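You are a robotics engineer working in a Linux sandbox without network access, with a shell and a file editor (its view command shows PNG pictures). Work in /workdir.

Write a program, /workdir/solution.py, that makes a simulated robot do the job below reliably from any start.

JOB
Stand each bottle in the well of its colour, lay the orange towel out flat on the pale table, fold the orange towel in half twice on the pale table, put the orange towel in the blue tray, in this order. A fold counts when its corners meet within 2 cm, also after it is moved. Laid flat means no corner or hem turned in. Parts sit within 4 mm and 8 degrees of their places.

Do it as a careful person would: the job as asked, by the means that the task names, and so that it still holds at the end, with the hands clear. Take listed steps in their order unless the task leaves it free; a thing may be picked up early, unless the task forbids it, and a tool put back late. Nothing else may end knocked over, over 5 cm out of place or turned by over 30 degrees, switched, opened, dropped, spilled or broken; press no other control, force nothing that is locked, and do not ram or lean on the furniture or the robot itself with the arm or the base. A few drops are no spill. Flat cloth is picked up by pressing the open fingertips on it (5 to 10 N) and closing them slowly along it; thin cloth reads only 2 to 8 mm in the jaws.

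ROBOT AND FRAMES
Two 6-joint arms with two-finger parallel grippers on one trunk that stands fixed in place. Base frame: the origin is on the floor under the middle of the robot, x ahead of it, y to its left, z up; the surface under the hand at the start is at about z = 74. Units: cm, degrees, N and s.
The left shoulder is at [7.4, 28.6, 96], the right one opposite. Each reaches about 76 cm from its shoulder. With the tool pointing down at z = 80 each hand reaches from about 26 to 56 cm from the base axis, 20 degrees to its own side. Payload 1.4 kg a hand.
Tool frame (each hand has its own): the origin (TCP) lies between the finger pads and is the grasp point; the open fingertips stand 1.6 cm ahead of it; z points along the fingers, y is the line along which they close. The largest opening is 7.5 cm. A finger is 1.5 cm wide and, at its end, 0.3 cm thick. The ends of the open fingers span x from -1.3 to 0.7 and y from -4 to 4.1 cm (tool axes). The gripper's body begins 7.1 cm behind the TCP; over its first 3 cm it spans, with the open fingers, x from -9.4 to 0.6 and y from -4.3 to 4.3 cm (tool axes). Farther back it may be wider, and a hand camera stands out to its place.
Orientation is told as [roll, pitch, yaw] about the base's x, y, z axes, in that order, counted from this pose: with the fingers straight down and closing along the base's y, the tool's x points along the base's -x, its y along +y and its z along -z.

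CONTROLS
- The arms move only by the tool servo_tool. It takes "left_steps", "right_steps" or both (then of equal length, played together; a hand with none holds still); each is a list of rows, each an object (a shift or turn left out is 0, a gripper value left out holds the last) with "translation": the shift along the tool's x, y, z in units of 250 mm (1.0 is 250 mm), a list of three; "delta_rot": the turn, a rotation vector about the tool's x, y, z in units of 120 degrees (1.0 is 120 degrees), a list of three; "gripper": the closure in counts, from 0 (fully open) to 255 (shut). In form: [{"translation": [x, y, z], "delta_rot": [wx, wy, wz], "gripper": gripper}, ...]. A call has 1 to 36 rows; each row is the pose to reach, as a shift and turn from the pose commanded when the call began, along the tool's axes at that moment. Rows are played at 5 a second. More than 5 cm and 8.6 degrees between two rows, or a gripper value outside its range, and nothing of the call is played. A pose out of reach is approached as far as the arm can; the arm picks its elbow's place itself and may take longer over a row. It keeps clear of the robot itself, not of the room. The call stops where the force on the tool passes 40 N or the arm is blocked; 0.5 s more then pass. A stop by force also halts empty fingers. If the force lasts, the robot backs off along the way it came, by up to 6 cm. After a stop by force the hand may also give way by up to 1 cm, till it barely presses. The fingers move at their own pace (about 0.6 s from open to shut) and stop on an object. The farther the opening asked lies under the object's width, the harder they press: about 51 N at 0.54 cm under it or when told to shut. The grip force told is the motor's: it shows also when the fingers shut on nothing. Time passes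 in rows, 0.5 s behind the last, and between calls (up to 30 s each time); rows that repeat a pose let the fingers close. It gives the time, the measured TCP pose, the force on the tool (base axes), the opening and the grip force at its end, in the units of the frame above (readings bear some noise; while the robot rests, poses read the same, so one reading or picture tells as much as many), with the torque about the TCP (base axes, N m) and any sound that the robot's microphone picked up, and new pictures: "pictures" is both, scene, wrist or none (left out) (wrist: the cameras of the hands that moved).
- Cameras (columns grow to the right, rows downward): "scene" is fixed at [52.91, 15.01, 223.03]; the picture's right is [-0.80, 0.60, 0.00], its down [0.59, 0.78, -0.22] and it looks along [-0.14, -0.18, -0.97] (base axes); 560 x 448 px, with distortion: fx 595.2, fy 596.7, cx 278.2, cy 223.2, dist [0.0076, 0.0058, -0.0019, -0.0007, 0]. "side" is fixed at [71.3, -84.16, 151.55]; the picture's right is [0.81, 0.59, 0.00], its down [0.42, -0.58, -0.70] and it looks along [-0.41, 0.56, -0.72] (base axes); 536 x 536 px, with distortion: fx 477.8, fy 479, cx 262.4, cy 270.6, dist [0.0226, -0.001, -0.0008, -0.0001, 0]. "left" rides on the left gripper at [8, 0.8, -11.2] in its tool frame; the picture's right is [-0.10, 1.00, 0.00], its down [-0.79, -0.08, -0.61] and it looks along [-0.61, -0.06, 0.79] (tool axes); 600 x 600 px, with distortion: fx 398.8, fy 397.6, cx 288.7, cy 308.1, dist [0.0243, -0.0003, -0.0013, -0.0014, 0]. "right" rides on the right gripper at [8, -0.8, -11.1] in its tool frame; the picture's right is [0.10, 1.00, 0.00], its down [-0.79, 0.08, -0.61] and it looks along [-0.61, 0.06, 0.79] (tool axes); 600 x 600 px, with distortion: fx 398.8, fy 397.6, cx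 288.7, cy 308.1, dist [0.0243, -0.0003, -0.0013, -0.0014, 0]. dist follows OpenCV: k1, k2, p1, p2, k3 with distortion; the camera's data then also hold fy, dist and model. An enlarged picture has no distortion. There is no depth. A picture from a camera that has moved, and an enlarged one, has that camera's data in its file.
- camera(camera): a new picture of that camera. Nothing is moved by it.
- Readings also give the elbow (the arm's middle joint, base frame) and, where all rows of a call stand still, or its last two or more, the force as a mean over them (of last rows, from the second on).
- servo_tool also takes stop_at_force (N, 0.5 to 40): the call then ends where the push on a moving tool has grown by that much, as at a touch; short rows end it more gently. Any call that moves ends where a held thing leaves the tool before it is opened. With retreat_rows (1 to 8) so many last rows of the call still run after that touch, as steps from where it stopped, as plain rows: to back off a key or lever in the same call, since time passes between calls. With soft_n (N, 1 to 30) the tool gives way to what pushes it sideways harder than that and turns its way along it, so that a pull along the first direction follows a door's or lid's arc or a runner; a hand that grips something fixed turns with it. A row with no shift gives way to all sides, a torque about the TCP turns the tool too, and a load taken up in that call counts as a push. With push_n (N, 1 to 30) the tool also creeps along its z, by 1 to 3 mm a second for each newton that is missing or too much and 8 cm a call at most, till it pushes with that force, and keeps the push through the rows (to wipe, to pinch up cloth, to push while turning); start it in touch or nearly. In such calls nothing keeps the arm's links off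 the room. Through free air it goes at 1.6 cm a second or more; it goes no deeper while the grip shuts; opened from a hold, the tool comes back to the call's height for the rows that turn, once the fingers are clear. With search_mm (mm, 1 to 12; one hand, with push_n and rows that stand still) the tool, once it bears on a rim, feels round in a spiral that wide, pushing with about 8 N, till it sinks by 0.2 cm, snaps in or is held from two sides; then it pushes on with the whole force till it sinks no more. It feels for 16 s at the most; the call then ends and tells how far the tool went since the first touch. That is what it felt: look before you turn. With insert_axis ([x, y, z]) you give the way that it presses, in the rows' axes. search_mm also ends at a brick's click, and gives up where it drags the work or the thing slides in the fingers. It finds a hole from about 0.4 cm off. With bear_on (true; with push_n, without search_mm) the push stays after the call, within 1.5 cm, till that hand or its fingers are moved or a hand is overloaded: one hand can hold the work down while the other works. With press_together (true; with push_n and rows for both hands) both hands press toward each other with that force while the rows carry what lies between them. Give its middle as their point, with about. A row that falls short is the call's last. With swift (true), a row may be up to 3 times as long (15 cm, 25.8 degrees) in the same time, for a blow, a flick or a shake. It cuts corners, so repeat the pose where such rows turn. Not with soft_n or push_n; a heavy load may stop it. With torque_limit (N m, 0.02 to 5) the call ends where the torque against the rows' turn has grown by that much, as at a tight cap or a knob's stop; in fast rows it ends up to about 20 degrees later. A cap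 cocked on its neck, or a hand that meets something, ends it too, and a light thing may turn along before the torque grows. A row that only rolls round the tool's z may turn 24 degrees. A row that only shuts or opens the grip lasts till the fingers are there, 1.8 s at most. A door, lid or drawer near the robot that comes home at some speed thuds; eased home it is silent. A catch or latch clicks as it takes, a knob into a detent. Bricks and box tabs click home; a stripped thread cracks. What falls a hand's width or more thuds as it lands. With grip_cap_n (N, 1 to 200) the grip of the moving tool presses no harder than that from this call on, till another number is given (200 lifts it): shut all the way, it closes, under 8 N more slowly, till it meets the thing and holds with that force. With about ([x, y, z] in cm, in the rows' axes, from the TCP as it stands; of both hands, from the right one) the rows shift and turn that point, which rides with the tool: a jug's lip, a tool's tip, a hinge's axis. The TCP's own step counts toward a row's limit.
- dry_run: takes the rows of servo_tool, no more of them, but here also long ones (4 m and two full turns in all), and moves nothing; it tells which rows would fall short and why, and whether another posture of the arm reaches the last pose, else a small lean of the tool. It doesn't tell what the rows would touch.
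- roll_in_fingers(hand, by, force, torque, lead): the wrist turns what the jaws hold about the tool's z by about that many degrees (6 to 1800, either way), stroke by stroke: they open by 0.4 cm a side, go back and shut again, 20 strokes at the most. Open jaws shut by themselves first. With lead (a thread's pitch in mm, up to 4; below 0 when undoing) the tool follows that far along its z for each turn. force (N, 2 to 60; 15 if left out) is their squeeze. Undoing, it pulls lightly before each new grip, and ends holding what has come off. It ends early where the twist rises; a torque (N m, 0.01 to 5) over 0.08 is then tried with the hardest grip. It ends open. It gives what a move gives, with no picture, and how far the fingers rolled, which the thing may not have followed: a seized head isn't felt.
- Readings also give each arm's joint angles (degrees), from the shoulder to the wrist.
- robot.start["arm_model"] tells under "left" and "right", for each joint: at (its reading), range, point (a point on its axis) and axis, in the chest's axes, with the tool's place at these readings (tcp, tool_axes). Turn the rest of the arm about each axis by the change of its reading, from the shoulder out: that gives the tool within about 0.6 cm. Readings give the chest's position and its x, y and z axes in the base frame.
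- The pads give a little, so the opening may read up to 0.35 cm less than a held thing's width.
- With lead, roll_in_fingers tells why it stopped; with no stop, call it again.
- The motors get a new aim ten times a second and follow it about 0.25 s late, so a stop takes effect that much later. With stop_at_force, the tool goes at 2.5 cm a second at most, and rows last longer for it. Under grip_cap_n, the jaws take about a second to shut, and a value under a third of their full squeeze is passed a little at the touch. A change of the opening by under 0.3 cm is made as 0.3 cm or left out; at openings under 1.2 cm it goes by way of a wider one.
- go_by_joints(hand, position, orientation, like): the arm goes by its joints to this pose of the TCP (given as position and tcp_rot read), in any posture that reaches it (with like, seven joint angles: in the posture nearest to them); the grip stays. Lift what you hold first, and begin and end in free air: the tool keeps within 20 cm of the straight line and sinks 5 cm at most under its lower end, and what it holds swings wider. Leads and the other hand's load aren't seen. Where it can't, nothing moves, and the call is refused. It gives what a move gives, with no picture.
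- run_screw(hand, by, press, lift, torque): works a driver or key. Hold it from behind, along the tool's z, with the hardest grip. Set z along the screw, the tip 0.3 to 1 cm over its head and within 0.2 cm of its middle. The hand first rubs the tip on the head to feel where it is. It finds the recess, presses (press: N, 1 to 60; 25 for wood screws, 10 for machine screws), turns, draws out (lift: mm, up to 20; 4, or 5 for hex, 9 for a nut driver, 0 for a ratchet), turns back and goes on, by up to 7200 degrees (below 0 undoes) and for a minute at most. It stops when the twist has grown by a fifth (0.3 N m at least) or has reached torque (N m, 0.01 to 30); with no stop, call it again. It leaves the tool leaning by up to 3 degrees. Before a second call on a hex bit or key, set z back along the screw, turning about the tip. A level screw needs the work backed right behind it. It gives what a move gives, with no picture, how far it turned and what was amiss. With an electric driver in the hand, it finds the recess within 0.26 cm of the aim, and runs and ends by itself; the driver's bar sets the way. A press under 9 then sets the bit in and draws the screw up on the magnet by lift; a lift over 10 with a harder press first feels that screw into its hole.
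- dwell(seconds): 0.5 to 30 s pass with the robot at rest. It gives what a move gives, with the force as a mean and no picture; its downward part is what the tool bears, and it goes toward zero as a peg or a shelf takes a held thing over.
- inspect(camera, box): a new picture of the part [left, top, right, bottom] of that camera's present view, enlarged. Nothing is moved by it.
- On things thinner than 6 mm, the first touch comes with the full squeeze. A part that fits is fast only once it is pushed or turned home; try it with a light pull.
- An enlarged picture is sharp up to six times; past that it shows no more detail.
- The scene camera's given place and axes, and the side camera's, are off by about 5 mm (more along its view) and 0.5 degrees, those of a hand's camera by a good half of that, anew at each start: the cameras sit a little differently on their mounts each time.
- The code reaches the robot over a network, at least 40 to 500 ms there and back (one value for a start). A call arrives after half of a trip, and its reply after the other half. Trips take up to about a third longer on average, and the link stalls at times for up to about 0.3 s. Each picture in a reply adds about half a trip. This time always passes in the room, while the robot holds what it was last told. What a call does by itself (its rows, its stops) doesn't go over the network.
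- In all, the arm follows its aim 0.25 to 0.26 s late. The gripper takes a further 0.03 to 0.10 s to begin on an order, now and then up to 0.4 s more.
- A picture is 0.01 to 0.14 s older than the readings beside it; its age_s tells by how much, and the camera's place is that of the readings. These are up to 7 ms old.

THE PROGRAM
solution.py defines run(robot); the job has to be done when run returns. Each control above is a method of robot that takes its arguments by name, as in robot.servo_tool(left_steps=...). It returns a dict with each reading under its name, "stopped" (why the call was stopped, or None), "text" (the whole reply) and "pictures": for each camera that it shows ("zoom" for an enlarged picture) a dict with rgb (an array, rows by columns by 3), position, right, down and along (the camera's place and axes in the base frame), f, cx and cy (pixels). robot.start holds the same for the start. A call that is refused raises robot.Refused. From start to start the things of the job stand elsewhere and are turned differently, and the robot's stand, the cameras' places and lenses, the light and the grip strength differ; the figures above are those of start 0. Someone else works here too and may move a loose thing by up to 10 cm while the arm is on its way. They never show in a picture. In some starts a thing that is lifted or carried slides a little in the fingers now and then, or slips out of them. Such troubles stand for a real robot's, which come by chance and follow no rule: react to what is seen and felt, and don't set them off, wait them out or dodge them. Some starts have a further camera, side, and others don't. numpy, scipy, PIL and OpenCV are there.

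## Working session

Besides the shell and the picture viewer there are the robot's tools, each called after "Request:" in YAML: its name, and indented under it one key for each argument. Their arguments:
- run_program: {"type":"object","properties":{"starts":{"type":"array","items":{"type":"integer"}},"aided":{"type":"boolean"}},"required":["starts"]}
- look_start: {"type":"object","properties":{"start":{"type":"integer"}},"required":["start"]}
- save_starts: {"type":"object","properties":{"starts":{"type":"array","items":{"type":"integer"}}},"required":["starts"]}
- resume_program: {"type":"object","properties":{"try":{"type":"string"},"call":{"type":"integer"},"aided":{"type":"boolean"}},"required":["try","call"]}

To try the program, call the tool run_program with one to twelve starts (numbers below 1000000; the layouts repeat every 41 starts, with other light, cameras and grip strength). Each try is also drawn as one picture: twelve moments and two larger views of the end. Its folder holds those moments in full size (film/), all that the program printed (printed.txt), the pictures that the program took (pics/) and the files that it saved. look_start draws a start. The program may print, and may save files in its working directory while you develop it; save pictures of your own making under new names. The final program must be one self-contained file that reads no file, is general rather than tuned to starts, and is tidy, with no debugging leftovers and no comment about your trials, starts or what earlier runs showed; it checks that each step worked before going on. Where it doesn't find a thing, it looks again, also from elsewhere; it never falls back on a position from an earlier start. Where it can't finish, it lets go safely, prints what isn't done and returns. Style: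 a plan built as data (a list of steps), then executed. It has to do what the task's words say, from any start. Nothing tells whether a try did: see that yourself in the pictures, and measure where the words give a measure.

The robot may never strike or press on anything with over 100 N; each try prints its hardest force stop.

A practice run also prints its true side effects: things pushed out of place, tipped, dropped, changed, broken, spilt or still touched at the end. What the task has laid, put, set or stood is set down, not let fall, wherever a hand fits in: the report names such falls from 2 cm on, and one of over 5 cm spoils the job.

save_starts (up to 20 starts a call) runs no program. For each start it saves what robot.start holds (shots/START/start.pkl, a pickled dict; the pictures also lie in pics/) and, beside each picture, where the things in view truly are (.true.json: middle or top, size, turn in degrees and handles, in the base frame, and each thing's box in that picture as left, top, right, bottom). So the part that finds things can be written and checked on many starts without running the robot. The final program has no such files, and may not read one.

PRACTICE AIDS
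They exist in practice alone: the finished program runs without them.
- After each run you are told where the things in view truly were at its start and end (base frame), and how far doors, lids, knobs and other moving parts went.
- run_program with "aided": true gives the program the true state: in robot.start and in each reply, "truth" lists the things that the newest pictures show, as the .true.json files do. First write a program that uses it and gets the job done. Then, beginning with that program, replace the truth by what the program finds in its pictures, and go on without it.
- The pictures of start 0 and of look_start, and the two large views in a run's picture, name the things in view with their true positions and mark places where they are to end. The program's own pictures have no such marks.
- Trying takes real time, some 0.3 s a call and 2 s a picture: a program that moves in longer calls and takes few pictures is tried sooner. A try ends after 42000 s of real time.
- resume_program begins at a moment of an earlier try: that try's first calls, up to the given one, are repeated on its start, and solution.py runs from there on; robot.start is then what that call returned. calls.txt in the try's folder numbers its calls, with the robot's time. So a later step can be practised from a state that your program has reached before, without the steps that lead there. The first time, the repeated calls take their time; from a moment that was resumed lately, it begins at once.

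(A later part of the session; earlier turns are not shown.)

```bash
cd /workdir && cat dev/w1.py; cat src/p2_reach.py
```

```text
# offline: towel motions with ideal perception
import sys,time,os; sys.path.insert(0,'/workdir/dev');os.chdir('/tmp')
from b1 import *
from v import views
def sheet(pose,l,w):
    r=placed(pose,rectangle(l,w));P=np.vstack([np.linspace(a,b,int(norm(a-b)*4),endpoint=False) for a,b in zip(r,np.roll(r,-1,0))]);return Outline(P,np.ones(len(P),bool))
v=[v for v in views('006_start7') if v.n==26][0];heap=find_towel(v,lambda P:P[:,0]<0)
S={}
sol.VERBOSE=os.environ.get("V")
sol.survey_towel=lambda rig,room,h=0:(raise_hands(rig,room.obstacles()),clear_view(rig,WORK_AREA.points(),room.obstacles()))
sol.confirm_towel=lambda *a:0;sol.survey_tray=lambda *a:0
sol.find_far_edge=lambda o,near,w:Pose(placed(near,[44 if w==TOWEL_WIDTH else 39 if near.R[0,0]<0 else 30,0,0]),near.R)
sol.find_crease=lambda *a:np.zeros(2);sol.find_towel=lambda *a:room.towel
_carry=sol.carry
def carry2(rig,st,ob,*a,**k):
    if 'stop_at_force' in k:
        t,f=st[0];m=(t['left'].p+t['right'].p)/2;sp=next(S['spans']);st=[({h:Pose(m+unit(p.p-m)*sp/2,p.R) for h,p in t.items()},f)]
    _carry(rig,st,ob,*a,**k)
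sol.carry=carry2
_sl=sol.slide_towel
def sl(rig,room,now,t,p,h):
    _sl(rig,room,now,t,p,h);room.towel=sheet(Pose(placed(lane,[16.3,0,0]),lane.R),44.8,29.3)
sol.slide_towel=sl
_catch=sol.catch_lowest
def catch2(*a): _catch(*a);S['L'].pop(0)
sol.catch_lowest=catch2
Rig.hand_view=lambda r,h:r.arms[h].camera_pose(r.arms[h].read,r.arms[h].errors)
sol.sight_lowest=lambda cam:(cam.p,unit(max((a.tip for a in rig.arms.values()),key=lambda p:p[2])-S['L'][0]*UP+(3+s%4)*heading(s*77)-cam.p))
_ex=sol.exchange_corner
def ex(rig,room,lane,yaws,hand): S['side']=HANDS[hand];r=_ex(rig,room,lane,yaws,hand);S['side']=0;return r
sol.exchange_corner=ex
_tr=sol.trail_corner
def tr(rig,room,lane,hand): S['trail']=HANDS[hand];r=_tr(rig,room,lane,hand);S['trail']=0;return r
sol.trail_corner=tr
_dbg=sol.dbg
def dbg2(*a):
    _dbg(*a)
    if a[0]=='MISHAP': out.append(str(a[1]))
sol.dbg=dbg2
Rig.look=lambda s,p:None
sol.PICS=False
for s in map(int,sys.argv[1:]) if sys.argv[1:] else range(30):
    room=true_room(s);room.bottles={c:room.over_well(c,-WELL_DEPTH) for c in COLOURS};F=Fake(s);rig=Rig(F)
    room.tray=frame(room.tray.p,(bearing(room.tray.R[:,0])+90)%180-90);out=[];t0=time.time()
    def do(n,f):
        if os.environ.get('ONLY') and n not in os.environ['ONLY'].split(','): return
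        try: sol.survey_towel(rig,room);f()
        except Trouble as e: out.append((n,str(e)))
    by=0 if spare_room(room)>3.6 else next((by for by in (3, 4.5, 6, 7.5, 9) if spare_room(room, by) > 4.3), 10)
    if by: do('push',lambda:push_tray(rig,room,by));room.tray=shifted(room.tray,-by*room.tray.R[:,1])
    gap,lane=plan_lane(room.obstacles())
    room.towel=heap._replace(points=heap.points-heap.points.mean(0)+at_height(common.truth(s)['orange towel']['centre'],74))
    def diamond(p,f): return sheet(frame(placed(lane,p)+7*heading(bearing(lane.R[:,0])+f),bearing(lane.R[:,0])+f+45),10,10)
    sol.find_towel=lambda *a:diamond([31+s%3,6*S['trail'],0],140+s%5*20) if S.get('trail') else diamond([6+s%3*3,S['side']*(14-s%4*2),0],-45*S['side']) if S.get('side') else room.towel
    seq=iter([diamond([6+s%3*3,-14+s%4*2,0],45)]);S['spans']=iter([25]);S['L']=[50] if s%2 else [28+s%5*4,50,51]
    do('short',lambda:flatten_towel(rig,room))
    seq=iter([diamond([8,-12,0],45)]*2);S['spans']=iter([42,25]);S['L']=[30+s%5*3,44,50,49,50] if s%2 else [52,49]
    room.towel=sheet(frame(placed(lane,[36,-8,0]),30),20,20);room.laid=shake_out;do('far',lambda:flatten_towel(rig,room))
    room.laid=None;seq=iter([])
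    room.towel=sheet(Pose(placed(lane,[24,0,0]),lane.R),32,29.3)
    do('shake1',lambda:flatten_towel(rig,room))
    room.laid=shake_out;do('draw',lambda:flatten_towel(rig,room))
    room.towel=sheet(Pose(placed(lane,[20.2,0,0]),lane.R),44.8,29.8);do('fold1',lambda:halve_towel(rig,room))
    room.towel=sheet(Pose(placed(lane,[19,0,0]),lane.R),22.2,29.8);do('turn',lambda:turn_towel(rig,room))
    R=lane.R@turn('z',5)
    room.towel=sheet(Pose(placed(lane,[18.5,-0.5,0]),R),29.8,22.2);F.hold=0.8;do("fold2",lambda:quarter_towel(rig,room))
    room.towel=sheet(Pose(placed(lane,[21,0,0]),R),14.8,22.2);F.hold=1;room.packet_facing=0;do('put',lambda:put_in_tray(rig,room))
    if by: do('back',lambda:push_tray(rig,room,-by))
    print(s,by,'gap %.1f'%gap,lane.p[:2],bearing(lane.R[:,0]).round(),out,'%.0fs sim %.0fs cpu'%(F.t,time.time()-t0),flush=True)
# ---------------------------------------------------------------- reaching past things

Box = namedtuple("Box", "pose half rounding")


def ball(centre, radius):
    return Box(Pose(centre, np.eye(3)), np.zeros(3), radius)


def box_distance(box, points):
    over = np.abs(local(box.pose, points)) - box.half
    return norm(np.maximum(over, 0)) + np.minimum(over.max(-1), 0) - box.rounding


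# The plate that bears the arms, the mast between them, and the unseen corner behind the left one.
OWN_BODY = [Box(frame([0, 0, 82.5], 0), np.array([16.7, 60, 3.7]), 0),
            Box(frame([-6, 0, 125], 0), np.array([4, 3, 40]), 2),
            Box(frame([-20, 46, 120], 0), np.array([20, 6, 30]), 0)]
ARM_RADIUS = 4.6
# Distance from the fingertip, and the finger's breadth and thickness there.
FINGER_SHAPE = [(0.15, 1.5, 0.3), (1, 1.9, 0.45), (2, 2.4, 0.7), (3, 3.5, 1), (4, 4.8, 1.4),
                (5.5, 7, 2.2)]
# Balls (x, y, z, radius) for the gripper's body, its motor, the wrist and the camera.
HAND_BULK = ([(x, y, -7.4, 1.5) for x in (-0.8, -4.4, -8) for y in (-3.1, 0, 3.1)]
             + [(-4.4, 0, -11.5, 3.3), (*WRIST, 3.5), (4, 0, -11.5, 1.5), (8.9, 0, -12.3, 2.3)])
# A few large balls for the room that the hands leave each other.
HAND_ROOM = [(0, 0, -1, 3.5), (-4.8, 0, -7.5, 8.3), (*WRIST, 4), (8.9, 0, -12.3, 4.2)]


def hand_balls(opening=None):
    """Balls that stand for a hand; without an opening, for shut fingers and only coarsely."""
    if opening is None:
        return [(0, 0, 0.6, 1), (-1, 0, -3, 2.2)] + HAND_BULK
    return [(0.7 - thick / 2 - share * (broad - thick), side * (opening + thick) / 2,
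             FINGERTIP[2] - back, thick / 2) for back, broad, thick in FINGER_SHAPE
            for share in (0, 0.5, 1) for side in (-1, 1)] + HAND_BULK


def arm_balls(hand, poses, balls):
    """Centres and radii of a hand's balls in these poses, and of seven more for the forearm."""
    balls = np.array(balls, float)
    elbow, end, motor, _ = skeleton(hand, inverse(hand, poses))
    centres = poses.p[..., None, :] + balls[:, :3] @ np.swapaxes(poses.R, -1, -2)
    return (np.concatenate([centres, motor[..., None, :], np.linspace(end, elbow, 6, axis=-2)], -2),
            np.r_[balls[:, 3], [3.8] * 7])


def clearance(hand, poses, obstacles, opening=None, other=None):
    """For each pose, the least gap to the table, the obstacles, the robot and the other hand."""
    centres, radii = arm_balls(hand, poses, hand_balls(opening))
    gaps = [box_distance(box, centres) - radii for box in OWN_BODY + obstacles]
    gaps.append((centres[..., 2] - TABLE_Z - radii)[..., -7 - len(HAND_BULK):])
    near = centres[..., :-7, :] - shoulder(hand)
    for link in (centres[..., -1:, :] - shoulder(hand), -10 * UP):
        share = np.clip((near * link).sum(-1) / (link * link).sum(-1), 0, 1)
        gaps.append(norm(near - share[..., None] * link) - ARM_RADIUS - radii[:-7])
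    if other is not None:
        centres, radii = arm_balls(hand, poses, HAND_ROOM)
        others, sizes = arm_balls(opposite(hand), other, HAND_ROOM)
        gaps.append((norm(centres[..., None, :] - others) - sizes).min(-1) - radii)
    return np.min([gap.min(-1) for gap in gaps], axis=0)


def opposite(hand):
    return "right" if hand == "left" else "left"


def tightness(gap):
    return np.where(gap > 0.15, 5 * np.clip(1 - gap / 2.5, 0, 1) ** 2, np.inf)


def awkwardness(rig, hand, poses, obstacles, opening=None, other=None):
    """A cost for each pose that rises near obstacles and the joints' ends, to infinity."""
    slack = rig.arms[hand].slack(poses)
    cost = np.where(slack > 1.5, 4 * np.clip(1 - slack / 14, 0, 1) ** 2, np.inf)
    fit = np.isfinite(cost)
    if fit.any():
        cost[fit] += tightness(clearance(hand, chosen(poses, fit), obstacles, opening, other))
    return cost


def swing(hand, a, b, count):
    """Waypoints from pose a to pose b, with all joints turning evenly."""
    return [forward(hand, q)
            for q in np.linspace(inverse(hand, a), inverse(hand, b), count + 1)[1:]]


def route(rig, hand, goal, obstacles):
    """Six waypoints that take a raised hand to a raised goal, clear of the obstacles."""
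    arm = rig.arms[hand]
    straight = arm.between(arm.aim, goal, np.arange(1, 7) / 6)
    ends = inverse(hand, stacked([arm.aim, goal]))
    ways = [swing(hand, arm.aim, goal, 6), [chosen(straight, k) for k in range(6)]]
    for facing in (-20 * HANDS[hand], ends[:, 0].mean()):
        ahead = forward(hand, [facing, 12, 96, 62, 0, ends[:, 5].mean()])
        ways.append(swing(hand, arm.aim, ahead, 3) + swing(hand, ahead, goal, 3))

    def risk(way):
        poses = stacked([pose for a, b in zip([arm.aim] + way, way) for pose in swing(hand, a, b, 2)])
        room = np.minimum(clearance(hand, poses, obstacles, arm.opening),
                          3 + poses.p[:, 2] - min(arm.aim.p[2], goal.p[2], TRAVEL_Z + 3))
        return round(np.sum(np.maximum(1.5 - room, 0) ** 3))

    return min(ways, key=risk)


def approach(rig, goals, obstacles, **options):
    """Take raised hands to raised goals: together, or else one after the other, or else back again."""
    def ways(hands):
        return {hand: route(rig, hand, goals[hand], obstacles) for hand in hands}

    def astray(hand):
        return norm(rig.arms[hand].pose.p - goals[hand].p) > 2

    starts = {hand: rig.arms[hand].aim for hand in goals}
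    stopped = rig.move(ways(goals), **options)
    if stopped == OUT_OF_REACH:
        for hand in (*goals, *goals):
            stopped = rig.move(ways([hand]), **options)
    for hand in filter(astray, goals):
        stopped = stopped or rig.move({hand: [goals[hand]]}, **options)
    if stopped or any(map(astray, goals)):
        for hand, start in starts.items():
            rig.move({hand: route(rig, hand, start, obstacles)})
        raise Trouble(stopped or "the arms are in each other's way")


def descend(rig, hand, goal, tolerance):
    """Ease a hand straight down to its goal."""
    above = rig.arms[hand].pose.p[2] - goal.p[2]
    if above > 2:
        rig.go(hand, *(shifted(goal, z * UP) for z in (0.6 * above, 1.2, 0)))
    rig.settle(hand, goal, tolerance)


def raise_hands(rig, obstacles, hands=tuple(HANDS)):
    """Draw low hands up to the height at which they pass over everything."""
    ways = {}
    for hand in hands:
        arm = rig.arms[hand]
        rise = TRAVEL_Z - placed(arm.aim, FINGERTIP)[2]
        if rise > 1:
            shift = at_height(combinations((-6, -3, 0, 3, 6), (-6, -3, 0, 3, 6)).T, rise)
            turns = np.tile(arm.aim.R, (len(shift), 1, 1))
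            cost = norm(shift[:, :2]) + sum(np.minimum(awkwardness(
                rig, hand, Pose(arm.aim.p + share * shift, turns), obstacles, arm.opening), 30)
                for share in (0.3, 0.6, 1))
            ways[hand] = [shifted(arm.aim, shift[cost.argmin()])]
    if ways and rig.move(ways):
        for hand, way in ways.items():
            rig.move({hand: way})


# Joint angles that hold an arm over the robot's own plate, or folded back behind it.
RESTING = {
    "left": [(-60, -3, 103, 70, 0, 0), (-85, -3, 103, 70, 0, 0), (-6, -55, 135, -60, 0, 0)],
    "right": [(-50, -3, 103, 70, 0, 0), (-90, -3, 103, 70, 0, 0), (-115, -3, 103, 70, 0, 0)],
}


def make_way(rig, hand, obstacles):
    """Rest a raised hand on its own side, unless it is there already."""
    if HANDS[hand] * rig.arms[hand].pose.p[1] < 25:
        rest = max(RESTING[hand], key=lambda q: -abs(q[0] - 40 * HANDS[hand]))
        approach(rig, {hand: forward(hand, rest)}, obstacles)


def hidden_by(hand, pose, eye, points):
    """Which points an arm in this pose hides from the eye."""
    centres, radii = arm_balls(hand, pose, hand_balls())
    centres = np.vstack([centres, np.linspace(centres[-1], shoulder(hand), 6)]) - eye
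    widths = np.arcsin(np.minimum((np.r_[radii, [ARM_RADIUS] * 6] + 1.5) / norm(centres), 1))
    return (unit(points - eye) @ unit(centres).T > np.cos(widths)).any(-1)


def behind_arms(rig, points):
    return np.any([hidden_by(hand, arm.pose, rig.scene.pose.p, points)
                   for hand, arm in rig.arms.items()], axis=0)


def clear_view(rig, points, obstacles, hands=tuple(HANDS)):
    """Rest those arms that hide any of these points from the scene camera; they must be raised."""
    ways = {}
    for hand in hands:
        now = inverse(hand, rig.arms[hand].aim)
        best = min([now] + RESTING[hand], key=lambda q: 1e-4 * np.abs(now - q).max()
                   + hidden_by(hand, forward(hand, q), rig.scene.pose.p, points).mean())
        if best is not now:
            ways[hand] = route(rig, hand, forward(hand, best), obstacles)
    if ways:
        rig.travel(ways)
```

```bash
cd /workdir && cat > /tmp/e.py <<'E'
import sys;sys.path.insert(0,'/workdir/dev')
from ed import *
import re
s=open('/workdir/src/p8_towel.py').read()
a=s.index('def take_layers');b=s.index('def has_size')
s=s[:a]+'''def take_layers(rig, room, lane, corners):
    """Pinch up both layers at the halved towel's far corners; gives the poses and the pinned points."""
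    far, pinches, then = edge_between(*corners), {}, {}
    for hand, corner, inset in zip(HANDS, corners, (-2.8, 2.5)):
        anchor = corner + far.R @ [-4.6, inset, 2 * LAYER]
        pinches[hand] = Pinch(anchor, bearing(far.R[:, 0]) + 180, 6.7, 6.5)
        then[hand] = joined(Pose(placed(lane, [FAR_EDGE, 0, 2]), lane.R), inverted(far))
    poses, pinned = take_corners(rig, room, corners, pinches, then, 1.5)
    dbg("layers", [a.opening for a in rig.arms.values()], [(pinned[h] - c) @ far.R for h, c in zip(HANDS, corners)])  #dbg
    if min(arm.opening for arm in rig.arms.values()) < 0.42:
        raise Trouble("a layer of the towel was left behind")
    return poses, pinned


def quarter_towel(rig, room):
    """Hang the halved towel up by its far edge, lay it down upside down, and fold that edge over.

    The inner layer of a fold has length to spare. Hanging lets half of that slip to the lower edge.
    The hands turn about the line between them only, or the edge would go slack and ruck up.
    """
    sheet, obstacles = fit_sheet(room.towel), room.obstacles()
    lane, corners = plan_lane(obstacles)[1], sheet.corners[[3, 2]]
    poses, pinned = take_layers(rig, room, lane, corners)
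    held, span = edge_between(*pinned.values()), norm(pinned["left"] - pinned["right"]) + TUNE["stretch"]

    def sweep(line, places, lean=0.0, **options):
        R = line.R @ turn("y", -lean) @ held.R.T
        carry(rig, [({hand: Pose(placed(line, [ahead, side * span / 2, height]), R @ poses[hand].R)
                      for hand, side in HANDS.items()}, 5) for ahead, height in places], obstacles, 0.05, **options)

    edge = Pose(placed(lane, [FAR_EDGE, 0, 0]), lane.R)
    near = Pose(placed(edge, [-29.3, 0, 0]), edge.R)
    sweep(held, [(-3, 10), (-4, 20)], speed=14)
    for lean in TUNE["leans"]:
        sweep(edge, [(-5, 25), (5, 27.5)], lean, speed=12, rest=4)
        dbg_side(rig, 18)  #dbg
        sweep(edge, [(3, 26.3), (-12, 18.8)], lean, speed=6)
        sweep(edge, [(-15, 14), (-16, 10)], speed=10)
        view = rig.look(placed(near, rectangle(30, 34) + [24, 0, 0]))
        dbg("ZLAY", lean, *_true_towel())  #dbg
    far = find_far_edge(find_towel(view, partial(behind_arms, rig), 2 * LAYER), near, sheet.sides[0] + 0.3)
    dbg("far edge", local(edge, far.p), bearing(far.R[:, 0]) - bearing(edge.R[:, 0]))  #dbg
    dbg_side(rig, 18)  #dbg
    width = max(sheet.sides[2], sheet.sides[0] - 0.5)
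    end = edge_between(*(
        placed(far, (pinned[hand] - corner) @ held.R * [1, 1, 0] + [-short, side * width / 2, 0])
        for (hand, side), corner, short in zip(HANDS.items(), corners, (0.7, 1.5))))
    sweep(end, [(-8, 10), (-5, 8.5), (-2, 4.5)], speed=10)
    sweep(end, [(0, 0.8 + 4 * LAYER)], speed=5)
    dbg_hold(rig, True)  #dbg
    let_go(rig, dict.fromkeys(HANDS, far.R[:, 0]), obstacles, (2.2, 3.3))
    room.packet_facing = 0.0
    survey_towel(rig, room, 4 * LAYER)


'''+s[b:]
s=s.replace('TUNE = dict(ease=1, stretch=0.3, bite=2.0, high=12, aside=-0.5)','FAR_EDGE = 29.0\nTUNE = dict(leans=(40, 0, 20), stretch=0.6, bite=2.0, high=12, aside=-0.5)')
s=s.replace('(-92, -80), (18.5, 15.5),','(-92, -80), (13.5, 15.5, 18.5),')
open('/workdir/src/p8_towel.py','w').write(s)
w=open('/workdir/dev/w1.py').read()
w=w.replace("room.towel=sheet(Pose(placed(lane,[18.5,-0.5,0]),R),29.8,22.2)","room.towel=sheet(Pose(placed(lane,[13.5,-0.5,0]),R),29.8,22.2)")
w=w.replace("sol.PICS=False","sol.PICS=False;sol._true_towel=lambda:''")
open('/workdir/dev/w1.py','w').write(w)
E
python3 /tmp/e.py && python3 dev/build.py tv && ONLY=turn,fold2 dev/w.sh; V=1 ONLY=turn,fold2 python3 dev/w1.py 1 9 2>&1 | grep -v "  mv" | cut -c1-230 | head -70
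```

```text
2637 lines
0 0 gap 4.0 [ 23.8 -11. ] 4.0 [('fold2', "the towel's corners are out of reach")] 20s sim 1s cpu
3 0 gap 4.1 [ 23.8 -16.5] -4.0 [('fold2', "the towel's corners are out of reach")] 23s sim 1s cpu
5 6 gap 4.6 [ 23. -15.] 0.0 [('fold2', "the towel's corners are out of reach")] 23s sim 1s cpu
8 10 gap 3.9 [ 23.8 -18.5] 4.0 [('fold2', "the towel's corners are out of reach")] 23s sim 2s cpu
23 0 gap 5.5 [ 23.8 -19.5] -4.0 [('fold2', "the towel's corners are out of reach")] 21s sim 2s cpu
24 4.5 gap 4.7 [ 23. -19.] 0.0 [('fold2', "the towel's corners are out of reach")] 24s sim 1s cpu
29 7.5 gap 5.1 [ 23.8 -14.5] 4.0 [('fold2', "the towel's corners are out of reach")] 21s sim 2s cpu
slide ((-7.5, 10.5), (7.5, -10.5)) -92 1.25 {'left': (array([ 45., -47.]), array([ 0. , -0.5])), 'right': (array([90., -2.]), array([0.  , 0.26]))}
take corners 5.828418143336369 {'left': (np.float64(-82.0), array([-0.03, -0.59, -0.8 ])), 'right': (np.float64(-86.0), array([-0.13,  0.3 , -0.94]))}
layers [0.8, 0.8] [array([-4.56, -3.2 ,  0.73]), array([-4.59,  2.94,  0.58])]
  carry [('l', array([43.09, -6.19, 84.  ]), array([0., 0., 0.])), ('r', array([ 44.52, -22.79,  84.  ]), array([0., 0., 0.]))] 0.027415079831262644
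  carry [('l', array([42.1 , -6.27, 94.  ]), array([0., 0., 0.])), ('r', array([ 43.53, -22.87,  94.  ]), array([  1., -15.,  -0.]))] 0.5283631794333445
  carry [('l', array([47.  , -6.17, 99.  ]), array([0., 0., 0.])), ('r', array([ 47.  , -22.83,  99.  ]), array([0., 0., 0.]))] 0.2933004370231104
  carry [('l', array([ 57.  ,  -6.17, 101.5 ]), array([0., 0., 0.])), ('r', array([ 57.  , -22.83, 101.5 ]), array([0., 0., 0.]))] 0.30599653686440054
  carry [('l', array([ 55.  ,  -6.17, 100.3 ]), array([0., 0., 0.])), ('r', array([ 55.  , -22.83, 100.3 ]), array([0., 0., 0.]))] 0.02948696102473125
  carry [('l', array([40.  , -6.17, 92.8 ]), array([0., 0., 0.])), ('r', array([ 40.  , -22.83,  92.8 ]), array([0., 0., 0.]))] 0.5633573210616687
  carry [('l', array([37.  , -6.17, 88.  ]), array([0., 0., 0.])), ('r', array([ 37.  , -22.83,  88.  ]), array([0., 0., 0.]))] 0.4304061128226635
  carry [('l', array([36.  , -6.17, 84.  ]), array([0., 0., 0.])), ('r', array([ 36.  , -22.83,  84.  ]), array([0., 0., 0.]))] 0.020622154459951785
ZLAY 40
  carry [('l', array([47.  , -6.17, 99.  ]), array([ -0., -15.,   0.])), ('r', array([ 47.  , -22.83,  99.  ]), array([ -0., -15.,  -0.]))] 1.2950189648350126
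  carry [('l', array([ 57.  ,  -6.17, 101.5 ]), array([ -0., -45.,  -0.])), ('r', array([ 57.  , -22.83, 101.5 ]), array([ -0., -30.,  -0.]))] 5.989006054171962
  carry [('l', array([ 55.  ,  -6.17, 100.3 ]), array([ -0., -30.,   0.])), ('r', array([ 55.  , -22.83, 100.3 ]), array([ -0., -30.,  -0.]))] 4.676287755417505
  carry [('l', array([40.  , -6.17, 92.8 ]), array([0., 0., 0.])), ('r', array([ 40.  , -22.83,  92.8 ]), array([0., 0., 0.]))] 0.1979910847629799
  carry [('l', array([37.  , -6.17, 88.  ]), array([0., 0., 0.])), ('r', array([ 37.  , -22.83,  88.  ]), array([0., 0., 0.]))] 0.07180017772185188
  carry [('l', array([36.  , -6.17, 84.  ]), array([0., 0., 0.])), ('r', array([ 36.  , -22.83,  84.  ]), array([0., 0., 0.]))] 0.020622154459951785
ZLAY 0
  carry [('l', array([47.  , -6.17, 99.  ]), array([0., 0., 0.])), ('r', array([ 47.  , -22.83,  99.  ]), array([0., 0., 0.]))] 0.23161754227100945
  carry [('l', array([ 57.  ,  -6.17, 101.5 ]), array([ -0., -30.,   0.])), ('r', array([ 57.  , -22.83, 101.5 ]), array([ -0., -15.,   0.]))] 2.377942171492638
  carry [('l', array([ 55.  ,  -6.17, 100.3 ]), array([ -0., -15.,   0.])), ('r', array([ 55.  , -22.83, 100.3 ]), array([ -0., -15.,   0.]))] 0.9825649681503641
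  carry [('l', array([40.  , -6.17, 92.8 ]), array([0., 0., 0.])), ('r', array([ 40.  , -22.83,  92.8 ]), array([0., 0., 0.]))] 0.31204123665182126
  carry [('l', array([37.  , -6.17, 88.  ]), array([0., 0., 0.])), ('r', array([ 37.  , -22.83,  88.  ]), array([0., 0., 0.]))] 0.05678440795865518
  carry [('l', array([36.  , -6.17, 84.  ]), array([0., 0., 0.])), ('r', array([ 36.  , -22.83,  84.  ]), array([0., 0., 0.]))] 0.020622154459951785
ZLAY 20
far edge [0.7 0.  0. ] 0.0
  carry [('l', array([39.47, -5.9 , 84.  ]), array([0., 0., 0.])), ('r', array([ 38.61, -22.54,  84.  ]), array([0., 0., 0.]))] 0.026268745740384646
  carry [('l', array([42.46, -6.06, 82.5 ]), array([0., 0., 0.])), ('r', array([ 41.6, -22.7,  82.5]), array([0., 0., 0.]))] 0.01943575426342767
  carry [('l', array([45.46, -6.21, 78.5 ]), array([ -0.,  -0., -15.])), ('r', array([ 44.6 , -22.85,  78.5 ]), array([0., 0., 0.]))] 9.23227870437925
  carry [('l', array([47.46, -6.32, 77.2 ]), array([0., 0., 0.])), ('r', array([ 46.59, -22.96,  77.2 ]), array([0., 0., 0.]))] 1.2615385044009246
1 0 gap 5.9 [ 23.  -14.5] 0.0 [] 80s sim 3s cpu
slide ((-7.5, 10.5), (7.5, -10.5)) -92 1.4328221948944981 {'left': (array([ 45., -47.]), array([ 0. , -0.5])), 'right': (array([90., -2.]), array([0.  , 0.26]))}
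take corners 5.131255467267266 {'left': (np.float64(-83.0), array([-0.03, -0.67, -0.74])), 'right': (np.float64(-87.0), array([-0.13,  0.3 , -0.94]))}
layers [0.8, 0.8] [array([-4.57, -3.17,  0.77]), array([-4.58,  2.94,  0.58])]
  carry [('l', array([43.09, -9.16, 84.  ]), array([0., 0., 0.])), ('r', array([ 44.53, -25.79,  84.  ]), array([0., 0., 0.]))] 0.027721336644871468
  carry [('l', array([42.09, -9.24, 94.  ]), array([0., 0., 0.])), ('r', array([ 43.53, -25.88,  94.  ]), array([  1., -15.,   0.]))] 0.5236893717359461
  carry [('l', array([47.  , -9.15, 99.  ]), array([0., 0., 0.])), ('r', array([ 47.  , -25.85,  99.  ]), array([0., 0., 0.]))] 0.25731522791233696
  carry [('l', array([ 57.  ,  -9.15, 101.5 ]), array([0., 0., 0.])), ('r', array([ 57.  , -25.85, 101.5 ]), array([0., 0., 0.]))] 0.3244338322593069
  carry [('l', array([ 55.  ,  -9.15, 100.3 ]), array([0., 0., 0.])), ('r', array([ 55.  , -25.85, 100.3 ]), array([0., 0., 0.]))] 0.03275411160692028
  carry [('l', array([40.  , -9.15, 92.8 ]), array([0., 0., 0.])), ('r', array([ 40.  , -25.85,  92.8 ]), array([0., 0., 0.]))] 0.5721194551077594
  carry [('l', array([37.  , -9.15, 88.  ]), array([0., 0., 0.])), ('r', array([ 37.  , -25.85,  88.  ]), array([0., 0., 0.]))] 0.4043456885250726
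  carry [('l', array([36.  , -9.15, 84.  ]), array([0., 0., 0.])), ('r', array([ 36.  , -25.85,  84.  ]), array([0., 0., 0.]))] 0.019976644566090676
ZLAY 40
  carry [('l', array([47.  , -9.15, 99.  ]), array([ -0., -15.,   0.])), ('r', array([ 47.  , -25.85,  99.  ]), array([ -0., -15.,  -0.]))] 1.3171160089550287
  carry [('l', array([ 57.  ,  -9.15, 101.5 ]), array([ -0., -45.,   0.])), ('r', array([ 57.  , -25.85, 101.5 ]), array([ -0., -30.,  -0.]))] 5.967860552054998
  carry [('l', array([ 55.  ,  -9.15, 100.3 ]), array([ -0., -45.,   0.])), ('r', array([ 55.  , -25.85, 100.3 ]), array([ -0., -30.,  -0.]))] 5.880802562287309
  carry [('l', array([40.  , -9.15, 92.8 ]), array([0., 0., 0.])), ('r', array([ 40.  , -25.85,  92.8 ]), array([0., 0., 0.]))] 0.2047895774298523
  carry [('l', array([37.  , -9.15, 88.  ]), array([0., 0., 0.])), ('r', array([ 37.  , -25.85,  88.  ]), array([0., 0., 0.]))] 0.06917951344808185
  carry [('l', array([36.  , -9.15, 84.  ]), array([0., 0., 0.])), ('r', array([ 36.  , -25.85,  84.  ]), array([0., 0., 0.]))] 0.019976644566090676
ZLAY 0
  carry [('l', array([47.  , -9.15, 99.  ]), array([0., 0., 0.])), ('r', array([ 47.  , -25.85,  99.  ]), array([0., 0., 0.]))] 0.24102463438613247
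  carry [('l', array([ 57.  ,  -9.15, 101.5 ]), array([ -0., -30.,  -0.])), ('r', array([ 57.  , -25.85, 101.5 ]), array([ -0., -15.,  -0.]))] 2.360960673855145
  carry [('l', array([ 55.  ,  -9.15, 100.3 ]), array([ -0., -15.,   0.])), ('r', array([ 55.  , -25.85, 100.3 ]), array([ -0., -15.,  -0.]))] 0.9764287740517943
  carry [('l', array([40.  , -9.15, 92.8 ]), array([0., 0., 0.])), ('r', array([ 40.  , -25.85,  92.8 ]), array([0., 0., 0.]))] 0.3351638612265723
  carry [('l', array([37.  , -9.15, 88.  ]), array([0., 0., 0.])), ('r', array([ 37.  , -25.85,  88.  ]), array([0., 0., 0.]))] 0.05333360195841666
  carry [('l', array([36.  , -9.15, 84.  ]), array([0., 0., 0.])), ('r', array([ 36.  , -25.85,  84.  ]), array([0., 0., 0.]))] 0.019976644566090676
ZLAY 20
far edge [0.7 0.  0. ] 0.0
  carry [('l', array([39.46, -8.88, 84.  ]), array([0., 0., 0.])), ('r', array([ 38.61, -25.55,  84.  ]), array([0., 0., 0.]))] 0.04537329434600931
  carry [('l', array([42.46, -9.03, 82.5 ]), array([0., 0., 0.])), ('r', array([ 41.61, -25.7 ,  82.5 ]), array([0., 0., 0.]))] 0.20123804193379022
  carry [('l', array([45.45, -9.18, 78.5 ]), array([0., 0., 0.])), ('r', array([ 44.61, -25.85,  78.5 ]), array([0., 0., 0.]))] 0.025646018353691416
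  carry [('l', array([47.45, -9.28, 77.2 ]), array([0., 0., 0.])), ('r', array([ 46.6 , -25.96,  77.2 ]), array([0., 0., 0.]))] 0.01639715209686429
9 0 gap 5.8 [ 23.  -17.5] 0.0 [] 77s sim 3s cpu
```

```bash
cd /workdir && cat > /tmp/e.py <<'E'
import sys;sys.path.insert(0,'/workdir/dev')
from ed import *
sub('p8_towel','def take_layers(rig, room, lane, corners):','def take_layers(rig, room, corners):')
sub('p8_towel','far, pinches, then = edge_between(*corners), {}, {}','far, pinches = edge_between(*corners), {}')
sub('p8_towel','''        then[hand] = joined(Pose(placed(lane, [FAR_EDGE, 0, 2]), lane.R), inverted(far))
    poses, pinned = take_corners(rig, room, corners, pinches, then, 1.5)''','''    poses, pinned = take_corners(rig, room, corners, pinches, None, 1.5)''')
sub('p8_towel','''    lane, corners = plan_lane(obstacles)[1], sheet.corners[[3, 2]]
    poses, pinned = take_layers(rig, room, lane, corners)''','''    corners = sheet.corners[[3, 2]]
    poses, pinned = take_layers(rig, room, corners)''')
sub('p8_towel','edge = Pose(placed(lane, [FAR_EDGE, 0, 0]), lane.R)','edge = edge_between(*corners)')
sub('p8_towel','FAR_EDGE = 29.0\n','')
E
python3 /tmp/e.py; python3 dev/build.py tv; cat > dev/w2.py <<'E'
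# offline: cost of the far-edge pinch and the spine nip for fold frames
import sys,os; sys.path.insert(0,'/workdir/dev');os.chdir('/tmp')
from b1 import *
res={}
for s in range(30):
    room=true_room(s);room.bottles={c:room.over_well(c,-WELL_DEPTH) for c in COLOURS};F=Fake(s);rig=Rig(F)
    room.tray=frame(room.tray.p,(bearing(room.tray.R[:,0])+90)%180-90)
    by=0 if spare_room(room)>3.6 else next((by for by in (3, 4.5, 6, 7.5, 9) if spare_room(room, by) > 4.3), 10)
    room.tray=shifted(room.tray,-by*room.tray.R[:,1]);ob=room.obstacles();gap,lane=plan_lane(ob)
    for yaw,ahead,aside in itertools.product((0,15,25,35),(10,12,14),(0,2)):
        c=frame(placed(lane,[ahead,aside,0]),yaw);far=Pose(placed(c,[14.65,0,0]),c.R)
        P={h:Pinch(placed(far,[-4.6,y,1.2]),yaw+180,6.7,6.5) for h,y in zip(HANDS,(8.4,-8.7))}
        cost,poses=plan_pinches(rig,P,ob,1.5)
        g=min(box_distance(b,at_height(placed(c,np.vstack([np.linspace(a,b_,9) for a,b_ in zip(rectangle(29.3,22.5),np.roll(rectangle(29.3,22.5),1,0))])),b.pose.p[2])).min() for b in ob)
        res.setdefault((yaw,ahead,aside),[]).append((cost,*[np.degrees(np.arccos(-poses[h].R[2,2])) for h in HANDS],g))
for k,v in res.items():
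    v=np.array(v);ok=np.isfinite(v[:,0]);print(k,'fail',np.flatnonzero(~ok),'cost %.1f max %.1f lean L %.0f max %.0f R %.0f gap min %.1f'%(v[ok,0].mean(),v[ok,0].max(),v[ok,1].mean(),v[ok,1].max(),v[ok,2].mean(),v[:,3].min()))
E
OMP_NUM_THREADS=1 python3 dev/w2.py
```

```text
2635 lines
(0, 10, 0) fail [ 2  4  5 23 24] cost 3.8 max 8.1 lean L 33 max 42 R 22 gap min 7.2
(0, 10, 2) fail [ 2  4  5 23 24] cost 3.4 max 9.0 lean L 30 max 42 R 23 gap min 5.4
(0, 12, 0) fail [ 5  8 23 24] cost 3.7 max 6.5 lean L 38 max 42 R 20 gap min 6.7
(0, 12, 2) fail [ 5 23 24] cost 3.3 max 7.0 lean L 37 max 42 R 20 gap min 5.4
(0, 14, 0) fail [ 2  3  5  8  9 12 18 20 23 24 29] cost 4.2 max 7.0 lean L 41 max 42 R 19 gap min 6.6
(0, 14, 2) fail [ 3  8  9 23 24] cost 4.0 max 6.8 lean L 40 max 42 R 19 gap min 5.7
(15, 10, 0) fail [ 8  9 11 13 14] cost 4.1 max 7.5 lean L 21 max 42 R 27 gap min 4.0
(15, 10, 2) fail [ 8  9 11] cost 3.8 max 6.3 lean L 17 max 37 R 30 gap min 2.1/workdir/dev/w2.py:17: RuntimeWarning: Mean of empty slice.
  v=np.array(v);ok=np.isfinite(v[:,0]);print(k,'fail',np.flatnonzero(~ok),'cost %.1f max %.1f lean L %.0f max %.0f R %.0f gap min %.1f'%(v[ok,0].mean(),v[ok,0].max(),v[ok,1].mean(),v[ok,1].max(),v[ok,2].mean(),v[:,3].min()))
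numpy/_core/_methods.py:144: RuntimeWarning: invalid value encountered in scalar divide
  ret = ret.dtype.type(ret / rcount)
Traceback (most recent call last):
  File "/workdir/dev/w2.py", line 17, in <module>
    v=np.array(v);ok=np.isfinite(v[:,0]);print(k,'fail',np.flatnonzero(~ok),'cost %.1f max %.1f lean L %.0f max %.0f R %.0f gap min %.1f'%(v[ok,0].mean(),v[ok,0].max(),v[ok,1].mean(),v[ok,1].max(),v[ok,2].mean(),v[:,3].min()))
                                                                                                                                                          ~~~~~~~~~~~^^
ValueError: zero-size array to reduction operation maximum which has no identity
```

```bash
cd /workdir && python3 - <<'E'
s=open('dev/w2.py').read()
s=s.replace("v=np.array(v);ok=np.isfinite(v[:,0]);print","v=np.array(v);ok=np.isfinite(v[:,0])\n    if not ok.any(): print(k,'none');continue\n    print").replace("itertools.product((0,15,25,35),(10,12,14),(0,2))","itertools.product((-10,0,8,15,25),(6,8,10,12),(1,))")
open('dev/w2.py','w').write(s)
E
OMP_NUM_THREADS=1 python3 dev/w2.py; grep -n "def attitude" -A8 src/p1_base.py; grep -n "def tip_pose" -A5 src/p1_base.py; grep -n "def slack" -A14 src/p1_base.py; grep -n "^def inverse" -B30 -A32 src/p1_base.py
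```

```text
(-10, 6, 1) fail [23 24] cost 3.4 max 6.5 lean L 33 max 42 R 19 gap min 5.4
(-10, 8, 1) fail [23 24] cost 4.0 max 8.7 lean L 32 max 42 R 15 gap min 5.6
(-10, 10, 1) fail [ 2  3  5  8  9 23 24] cost 3.3 max 6.5 lean L 33 max 37 R 10 gap min 5.2
(-10, 12, 1) fail [ 1  2  3  5  6  8  9 11 12 13 18 20 23 24 27 29] cost 3.8 max 6.2 lean L 36 max 37 R 10 gap min 4.8
(0, 6, 1) fail [ 1  2  5  8  9 11 12 13 14 23] cost 2.7 max 4.4 lean L 22 max 37 R 27 gap min 5.8
(0, 8, 1) fail [ 1  2  4  5 11 12 13 14 23 24] cost 3.5 max 8.8 lean L 27 max 37 R 25 gap min 5.9
(0, 10, 1) fail [ 2  4  5 23 24] cost 3.6 max 8.1 lean L 32 max 42 R 22 gap min 6.4
(0, 12, 1) fail [ 5  6 23 24] cost 3.4 max 6.0 lean L 38 max 42 R 20 gap min 6.4
(8, 6, 1) fail [8 9] cost 2.6 max 6.7 lean L 17 max 31 R 30 gap min 3.7
(8, 8, 1) fail [ 1  8  9 11 12 13 14] cost 2.8 max 6.5 lean L 20 max 31 R 29 gap min 4.2
(8, 10, 1) fail [ 1  2  4  5  8 10 11 12 13 14 23 24 27] cost 2.6 max 5.0 lean L 23 max 31 R 27 gap min 4.5
(8, 12, 1) fail [ 1  2  4  5  6 10 11 12 14 23 24] cost 3.4 max 6.7 lean L 29 max 37 R 25 gap min 4.7
(15, 6, 1) fail [] cost 2.3 max 4.1 lean L 15 max 25 R 30 gap min 2.8
(15, 8, 1) fail [9] cost 2.8 max 6.5 lean L 17 max 25 R 30 gap min 2.5
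(15, 10, 1) fail [ 8  9 11 13 14] cost 4.0 max 7.4 lean L 20 max 42 R 29 gap min 3.1
(15, 12, 1) none
(25, 6, 1) fail [27] cost 3.1 max 4.4 lean L 21 max 37 R 27 gap min 1.4
(25, 8, 1) fail [ 0  6 16 17 18 19 25 27 28 29] cost 5.8 max 9.5 lean L 38 max 42 R 17 gap min 1.3
(25, 10, 1) fail [ 0  1  2  3  4  5  6  7  8  9 10 11 12 13 14 15 16 17 18 19 20 21 22 23 25 26 27 28 29] cost 12.2 max 12.2 lean L 42 max 42 R 9 gap min 1.2
(25, 12, 1) none
79:def attitude(yaw, lean=0.0, side=0.0):
80-    """Axes of a tool turned by yaw, whose fingers lean toward yaw and to the left of that."""
81-    yaw, lean, side = np.broadcast_arrays(yaw, lean, side)
82-    return (turn_by(yaw[..., None] * UP) @ turn_by(np.stack([side, -lean, 0 * yaw], -1))
83-            @ FINGERS_DOWN)
84-
85-
86-def yaw_of(R):
87-    M = R @ FINGERS_DOWN
95:def tip_pose(tip, R):
96-    return Pose(np.asarray(tip, float) - R @ FINGERTIP, R)
97-
98-
99-def frame(origin, facing):
100-    return Pose(np.asarray(origin, float), turn("z", facing))
223:    def slack(self, pose):
224-        return joint_slack(self.joints_for(pose))
225-
226-    def command(self, pose):
227-        """The pose to tell the motors so that the tool truly comes to this one, or nearest."""
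228-        q = self.joints_for(pose)
229-        bend = max(0, JOINT_RANGE[2, 0] - q[2], (q[3] - q[2] - WRIST_OVER_ELBOW) / 1.5)
230-        q[1:4] += [-bend / 2, bend, -bend / 2]
231-        return forward(self.hand, np.clip(q, *(JOINT_RANGE + [0.3, -0.3]).T))
232-
233-    def camera_pose(self, read, errors):
234-        tool = self.truly(read, errors)
235-        return Pose(tool.p + tool.R @ (self.mount.p + errors[10:13]),
236-                    tool.R @ turn_by(errors[13:16]) @ self.mount.R)
237-
128-    return np.array([[1, 1, 0], [-1, 1, 0], [-1, -1, 0], [1, -1, 0]]) * [length / 2, width / 2, 0]
129-
130-
131-# ---------------------------------------------------------------- arm model
132-
133-def shoulder(hand):
134-    return np.array([6.0, 30.0 * HANDS[hand], 96.0])
135-
136-
137-def skeleton(hand, q):
138-    """The elbow, the forearm's end, the wrist's motor and the tool's pose at joint angles q."""
139-    pitch = q[..., 1] + q[..., 2] + q[..., 3] - 180
140-    out = heading(q[..., 0])
141-
142-    def link(length, degrees):
143-        a = np.radians(degrees)[..., None]
144-        return length * (np.sin(a) * out + np.cos(a) * UP)
145-
146-    elbow = shoulder(hand) + 2 * out + link(UPPER_ARM, q[..., 1])
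147-    end = elbow + link(FOREARM, q[..., 1] + q[..., 2] - FOREARM_BEND)
148-    wrist = end - link(WRIST_LINK, pitch)
149-    R = (turn_by(q[..., :1] * UP) @ turn_by(np.multiply.outer(pitch, [0, 1, 0]))
150-         @ turn_by(q[..., 4:5] * [1, 0, 0]) @ turn_by(q[..., 5:] * UP) @ FINGERS_DOWN)
151-    return elbow, end, wrist + link(6.3, pitch + 90), Pose(wrist - R @ WRIST, R)
152-
153-
154-def forward(hand, q):
155-    return skeleton(hand, np.asarray(q, float))[3]
156-
157-
158:def inverse(hand, pose):
159-    """Joint angles for a pose; one that is too far away gives a straight elbow."""
160-    w = pose.p + pose.R @ WRIST - shoulder(hand)
161-    swing = bearing(w)
162-    M = turn_by(-swing[..., None] * UP) @ pose.R @ FINGERS_DOWN
163-    pitch = np.arctan2(M[..., 0, 2], M[..., 2, 2])
164-    tilt = -np.arcsin(np.clip(M[..., 1, 2], -1, 1))
165-    roll = np.arctan2(M[..., 1, 0], M[..., 1, 1])
166-    r = norm(w[..., :2]) + WRIST_LINK * np.sin(pitch) - 2
167-    z = w[..., 2] + WRIST_LINK * np.cos(pitch)
168-    cosine = (r * r + z * z - UPPER_ARM ** 2 - FOREARM ** 2) / (2 * UPPER_ARM * FOREARM)
169-    bend = np.arccos(np.clip(cosine, -1, 1))
170-    lift = np.arctan2(r, z) - np.arctan2(FOREARM * np.sin(bend), UPPER_ARM + FOREARM * np.cos(bend))
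171-    bend = bend + np.radians(FOREARM_BEND)
172-    return np.degrees(np.stack(
173-        [np.radians(swing), lift, bend, np.pi + pitch - lift - bend, tilt, roll], -1))
174-
175-
176-def joint_slack(q):
177-    """Degrees left before the first joint comes to its end; below 0 is out of reach."""
178-    return np.minimum(np.minimum(q - JOINT_RANGE[:, 0], JOINT_RANGE[:, 1] - q).min(-1),
179-                      WRIST_OVER_ELBOW + q[..., 2] - q[..., 3])
180-
181-
182-def joint_errors(q, errors):
183-    """True minus read joint angles: six zero offsets, and the sag of four joints."""
184-    lift, fore, pitch, tilt = np.radians(
185-        [q[..., 1], q[..., 1] + q[..., 2] - FOREARM_BEND, q[..., 1:4].sum(-1) - 180, q[..., 4]])
186-    lever = np.sin(fore) - 0.35 * np.sin(pitch)
187-    load = np.stack([0 * lift, (np.sin(lift) + lever) / 2, lever, -np.sin(pitch),
188-                     -np.sin(tilt) * np.cos(pitch), 0 * lift], -1)
189-    return errors[:6] + load * np.r_[0, errors[6:10], 0]
190-
```

```bash
cd /workdir && cat > dev/w3.py <<'E'
import sys,os; sys.path.insert(0,'/workdir/dev');os.chdir('/tmp')
from b1 import *
rig=Rig(Fake(1));rig.arms['left'].aim=forward('left',RESTING['left'][0])
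for tilt in (56,45):
  for psi in (0,-15,-30,-45,-60,-75):
    row=[]
    for x,y in itertools.product((32,36,40,44),(-14,-20)):
        sp=frame([x,y,74],psi+180)
        p=Pinch(placed(sp,[2,0,5.8]),psi+180,6.5,tilt)
        c,poses=plan_pinches(rig,{'right':p},[],4)
        row.append('%5.1f'%c)
    print(tilt,psi,*row)
E
OMP_NUM_THREADS=1 python3 dev/w3.py; grep -n "JOINT_RANGE =" -A2 src/p1_base.py; grep -n "^WRIST\|^TRAVEL_Z\|^UPPER_ARM\|^FINGERTIP" src/p1_base.py; grep -n "class Room" -A62 src/p4_see.py
```

```text
26:JOINT_RANGE = np.array([[-140, 140], [-88, 118], [20, 175], [-88, 88], [-88, 88], [-118, 118]])
27-# The wrist follows only while it is bent by no more than this beyond the elbow.
28-WRIST_OVER_ELBOW = 39.0
23:FINGERTIP = np.array([-0.1, 0.0, 1.6])
24:WRIST = np.array([-4.4, 0.0, -16.63])
25:UPPER_ARM, FOREARM, FOREARM_BEND, WRIST_LINK = 26.4, 25.224, 13.76, 7.4
28:WRIST_OVER_ELBOW = 39.0
29:TRAVEL_Z = 88.0
252:class Room:
253-    """Where the rigid things were last seen."""
254-
255-    def __init__(self):
256-        self.wall = self.board = self.tray = self.holder = self.held = self.towel = None
257-        self.tray_shift, self.misses, self.laid, self.packet_facing = 0.0, 0, None, 0.0
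258-        self.bottles, self.tries, self.calibrated, self.lead = {}, Counter(), False, "right"
259-        self.cloth = np.zeros((0, 3))
260-
261-    def off_towel(self, points):
262-        return np.min(norm(points[:, None] - self.cloth), axis=1, initial=99)
263-
264-    def ground(self, point):
265-        on_board = np.all(abs(local(self.board, point))[..., :2] < BOARD_SIZE[:2] / 2 + 0.7, -1)
266-        return np.where(on_board, BOARD_Z, TABLE_Z)
267-
268-    def over_well(self, colour, height, facing=0):
269-        pose, wells = self.holder
270-        return Pose(placed(pose, wells[colour] + height * UP), pose.R @ turn("z", facing))
271-
272-    def seated(self, colour):
273-        bottle = self.bottles.get(colour)
274-        return bool(bottle and norm(bottle.p - self.over_well(colour, -WELL_DEPTH).p) < 0.7)
275-
276-    def obstacles(self, but=()):
277-        boxes = {colour: Box(Pose(placed(bottle, 4 * UP), bottle.R), 2.8 * UP, BOTTLE_RADIUS)
278-                 for colour, bottle in self.bottles.items()}
279-        if self.wall:
280-            boxes["wall"] = slab(shifted(self.wall, [0, 5, -10]), np.array([200, 10, 200]))
281-        if self.holder:
282-            boxes["holder"] = slab(shifted(self.holder.pose, -HOLDER_SIZE[2] * UP), HOLDER_SIZE)
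283-        if self.board:
284-            boxes["board"] = slab(self.board, BOARD_SIZE)
285-        if self.tray:
286-            boxes["tray"] = slab(self.tray, TRAY_SIZE, 0.5)
287-        return [box for name, box in boxes.items() if name not in but]
288-
289-Traceback (most recent call last):
  File "/workdir/dev/w3.py", line 3, in <module>
    rig=Rig(Fake(1));rig.arms['left'].aim=forward('left',RESTING['left'][0])
                     ^^^^^^^^^^^^^^^^^^^^
AttributeError: property 'aim' of 'Arm' object has no setter
```

```bash
cd /workdir && sed -i "s/rig.arms\['left'\].aim=forward('left',RESTING\['left'\]\[0\])/rig=Rig(Fake(2))/" dev/w3.py && OMP_NUM_THREADS=1 python3 dev/w3.py
```

```text
56 0   inf   inf   inf   inf   inf   inf   inf   inf
56 -15   3.1   5.5   5.0   inf   7.9   inf   inf   inf
56 -30   1.3   1.8   1.9   3.0   2.5   4.1   3.2   6.1
56 -45   0.2   0.7   0.5   1.1   0.9   1.5   1.4   2.1
56 -60   0.0   0.1   0.1   0.2   0.2   0.5   0.4   0.7
56 -75   0.0   0.0   0.0   0.0   0.0   0.1   0.0   0.1
45 0   3.3   5.1   5.9   inf   inf   inf   inf   inf
45 -15   1.2   1.9   1.8   3.1   2.9   5.0   4.8   inf
45 -30   0.5   1.0   0.9   1.6   1.4   2.3   2.1   3.1
45 -45   0.1   0.2   0.2   0.5   0.5   0.9   0.9   1.3
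45 -60   0.0   0.0   0.0   0.1   0.1   0.2   0.2   0.4
45 -75   0.0   0.0   0.0   0.0   0.0   0.0   0.0   0.1
```

```bash
cd /workdir && cat > dev/w2.py <<'E'
# offline: cost of the near-edge pinch for fold frames
import sys,os; sys.path.insert(0,'/workdir/dev');os.chdir('/tmp')
from b1 import *
res={}
for s in range(30):
    room=true_room(s);room.bottles={c:room.over_well(c,-WELL_DEPTH) for c in COLOURS};F=Fake(s);rig=Rig(F)
    room.tray=frame(room.tray.p,(bearing(room.tray.R[:,0])+90)%180-90)
    by=0 if spare_room(room)>3.6 else next((by for by in (3, 4.5, 6, 7.5, 9) if spare_room(room, by) > 4.3), 10)
    room.tray=shifted(room.tray,-by*room.tray.R[:,1]);ob=room.obstacles();gap,lane=plan_lane(ob)
    for yaw,ahead,aside in itertools.product(eval(sys.argv[1]),(13,16,19),(0,)):
        c=frame(placed(lane,[ahead,aside,0]),yaw);near=Pose(placed(c,[-14.65,0,0]),c.R)
        P={h:Pinch(placed(near,[4.6,y,1.2]),yaw,6.7,6.5) for h,y in zip(HANDS,(8.4,-8.7))}
        cost,poses=plan_pinches(rig,P,ob,1.5)
        g=min(box_distance(b,at_height(placed(c,np.vstack([np.linspace(a,b_,9) for a,b_ in zip(rectangle(29.3,22.5),np.roll(rectangle(29.3,22.5),1,0))])),b.pose.p[2])).min() for b in ob)
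        res.setdefault((yaw,ahead,aside),[]).append((cost,*[np.degrees(np.arccos(-poses[h].R[2,2])) for h in HANDS],g,*[wrapped(yaw_of(poses[h].R)-yaw)>0 for h in HANDS]))
for k,v in res.items():
    v=np.array(v);ok=np.isfinite(v[:,0])
    if not ok.any(): print(k,'none');continue
    print(k,'fail',np.flatnonzero(~ok),'cost %.1f max %.1f lean L %.0f max %.0f R %.0f max %.0f gap min %.1f flips %.2f %.2f'%(v[ok,0].mean(),v[ok,0].max(),v[ok,1].mean(),v[ok,1].max(),v[ok,2].mean(),v[ok,2].max(),v[:,3].min(),*v[ok,4:].mean(0)))
E
export OMP_NUM_THREADS=1; python3 dev/w2.py "(0,-15,-25)" > /tmp/a.txt & python3 dev/w2.py "(-35,-45,-55)" > /tmp/b.txt; wait; cat /tmp/a.txt /tmp/b.txt
```

```text
(0, 13, 0) none
(0, 16, 0) fail [] cost 3.8 max 5.1 lean L 18 max 37 R 28 max 31 gap min 6.1 flips 0.00 0.00
(0, 19, 0) fail [] cost 2.2 max 3.3 lean L 22 max 37 R 27 max 31 gap min 6.5 flips 0.00 0.00
(-15, 13, 0) none
(-15, 16, 0) fail [ 1  3  4  5  7  8  9 10 11 14 15 16 17 18 19 20 21 22 23 24 25 26 28] cost 8.7 max 12.0 lean L 34 max 37 R 10 max 14 gap min 3.9 flips 1.00 1.00
(-15, 19, 0) fail [] cost 3.2 max 4.5 lean L 22 max 37 R 25 max 42 gap min 3.4 flips 0.40 0.50
(-25, 13, 0) none
(-25, 16, 0) none
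(-25, 19, 0) fail [ 0  8  9 10 11 14 16 17 19 20 21 25 26 28 29] cost 6.5 max 9.3 lean L 30 max 37 R 12 max 25 gap min 2.3 flips 1.00 1.00
(-35, 13, 0) none
(-35, 16, 0) none
(-35, 19, 0) none
(-45, 13, 0) none
(-45, 16, 0) none
(-45, 19, 0) none
(-55, 13, 0) none
(-55, 16, 0) none
(-55, 19, 0) none
```

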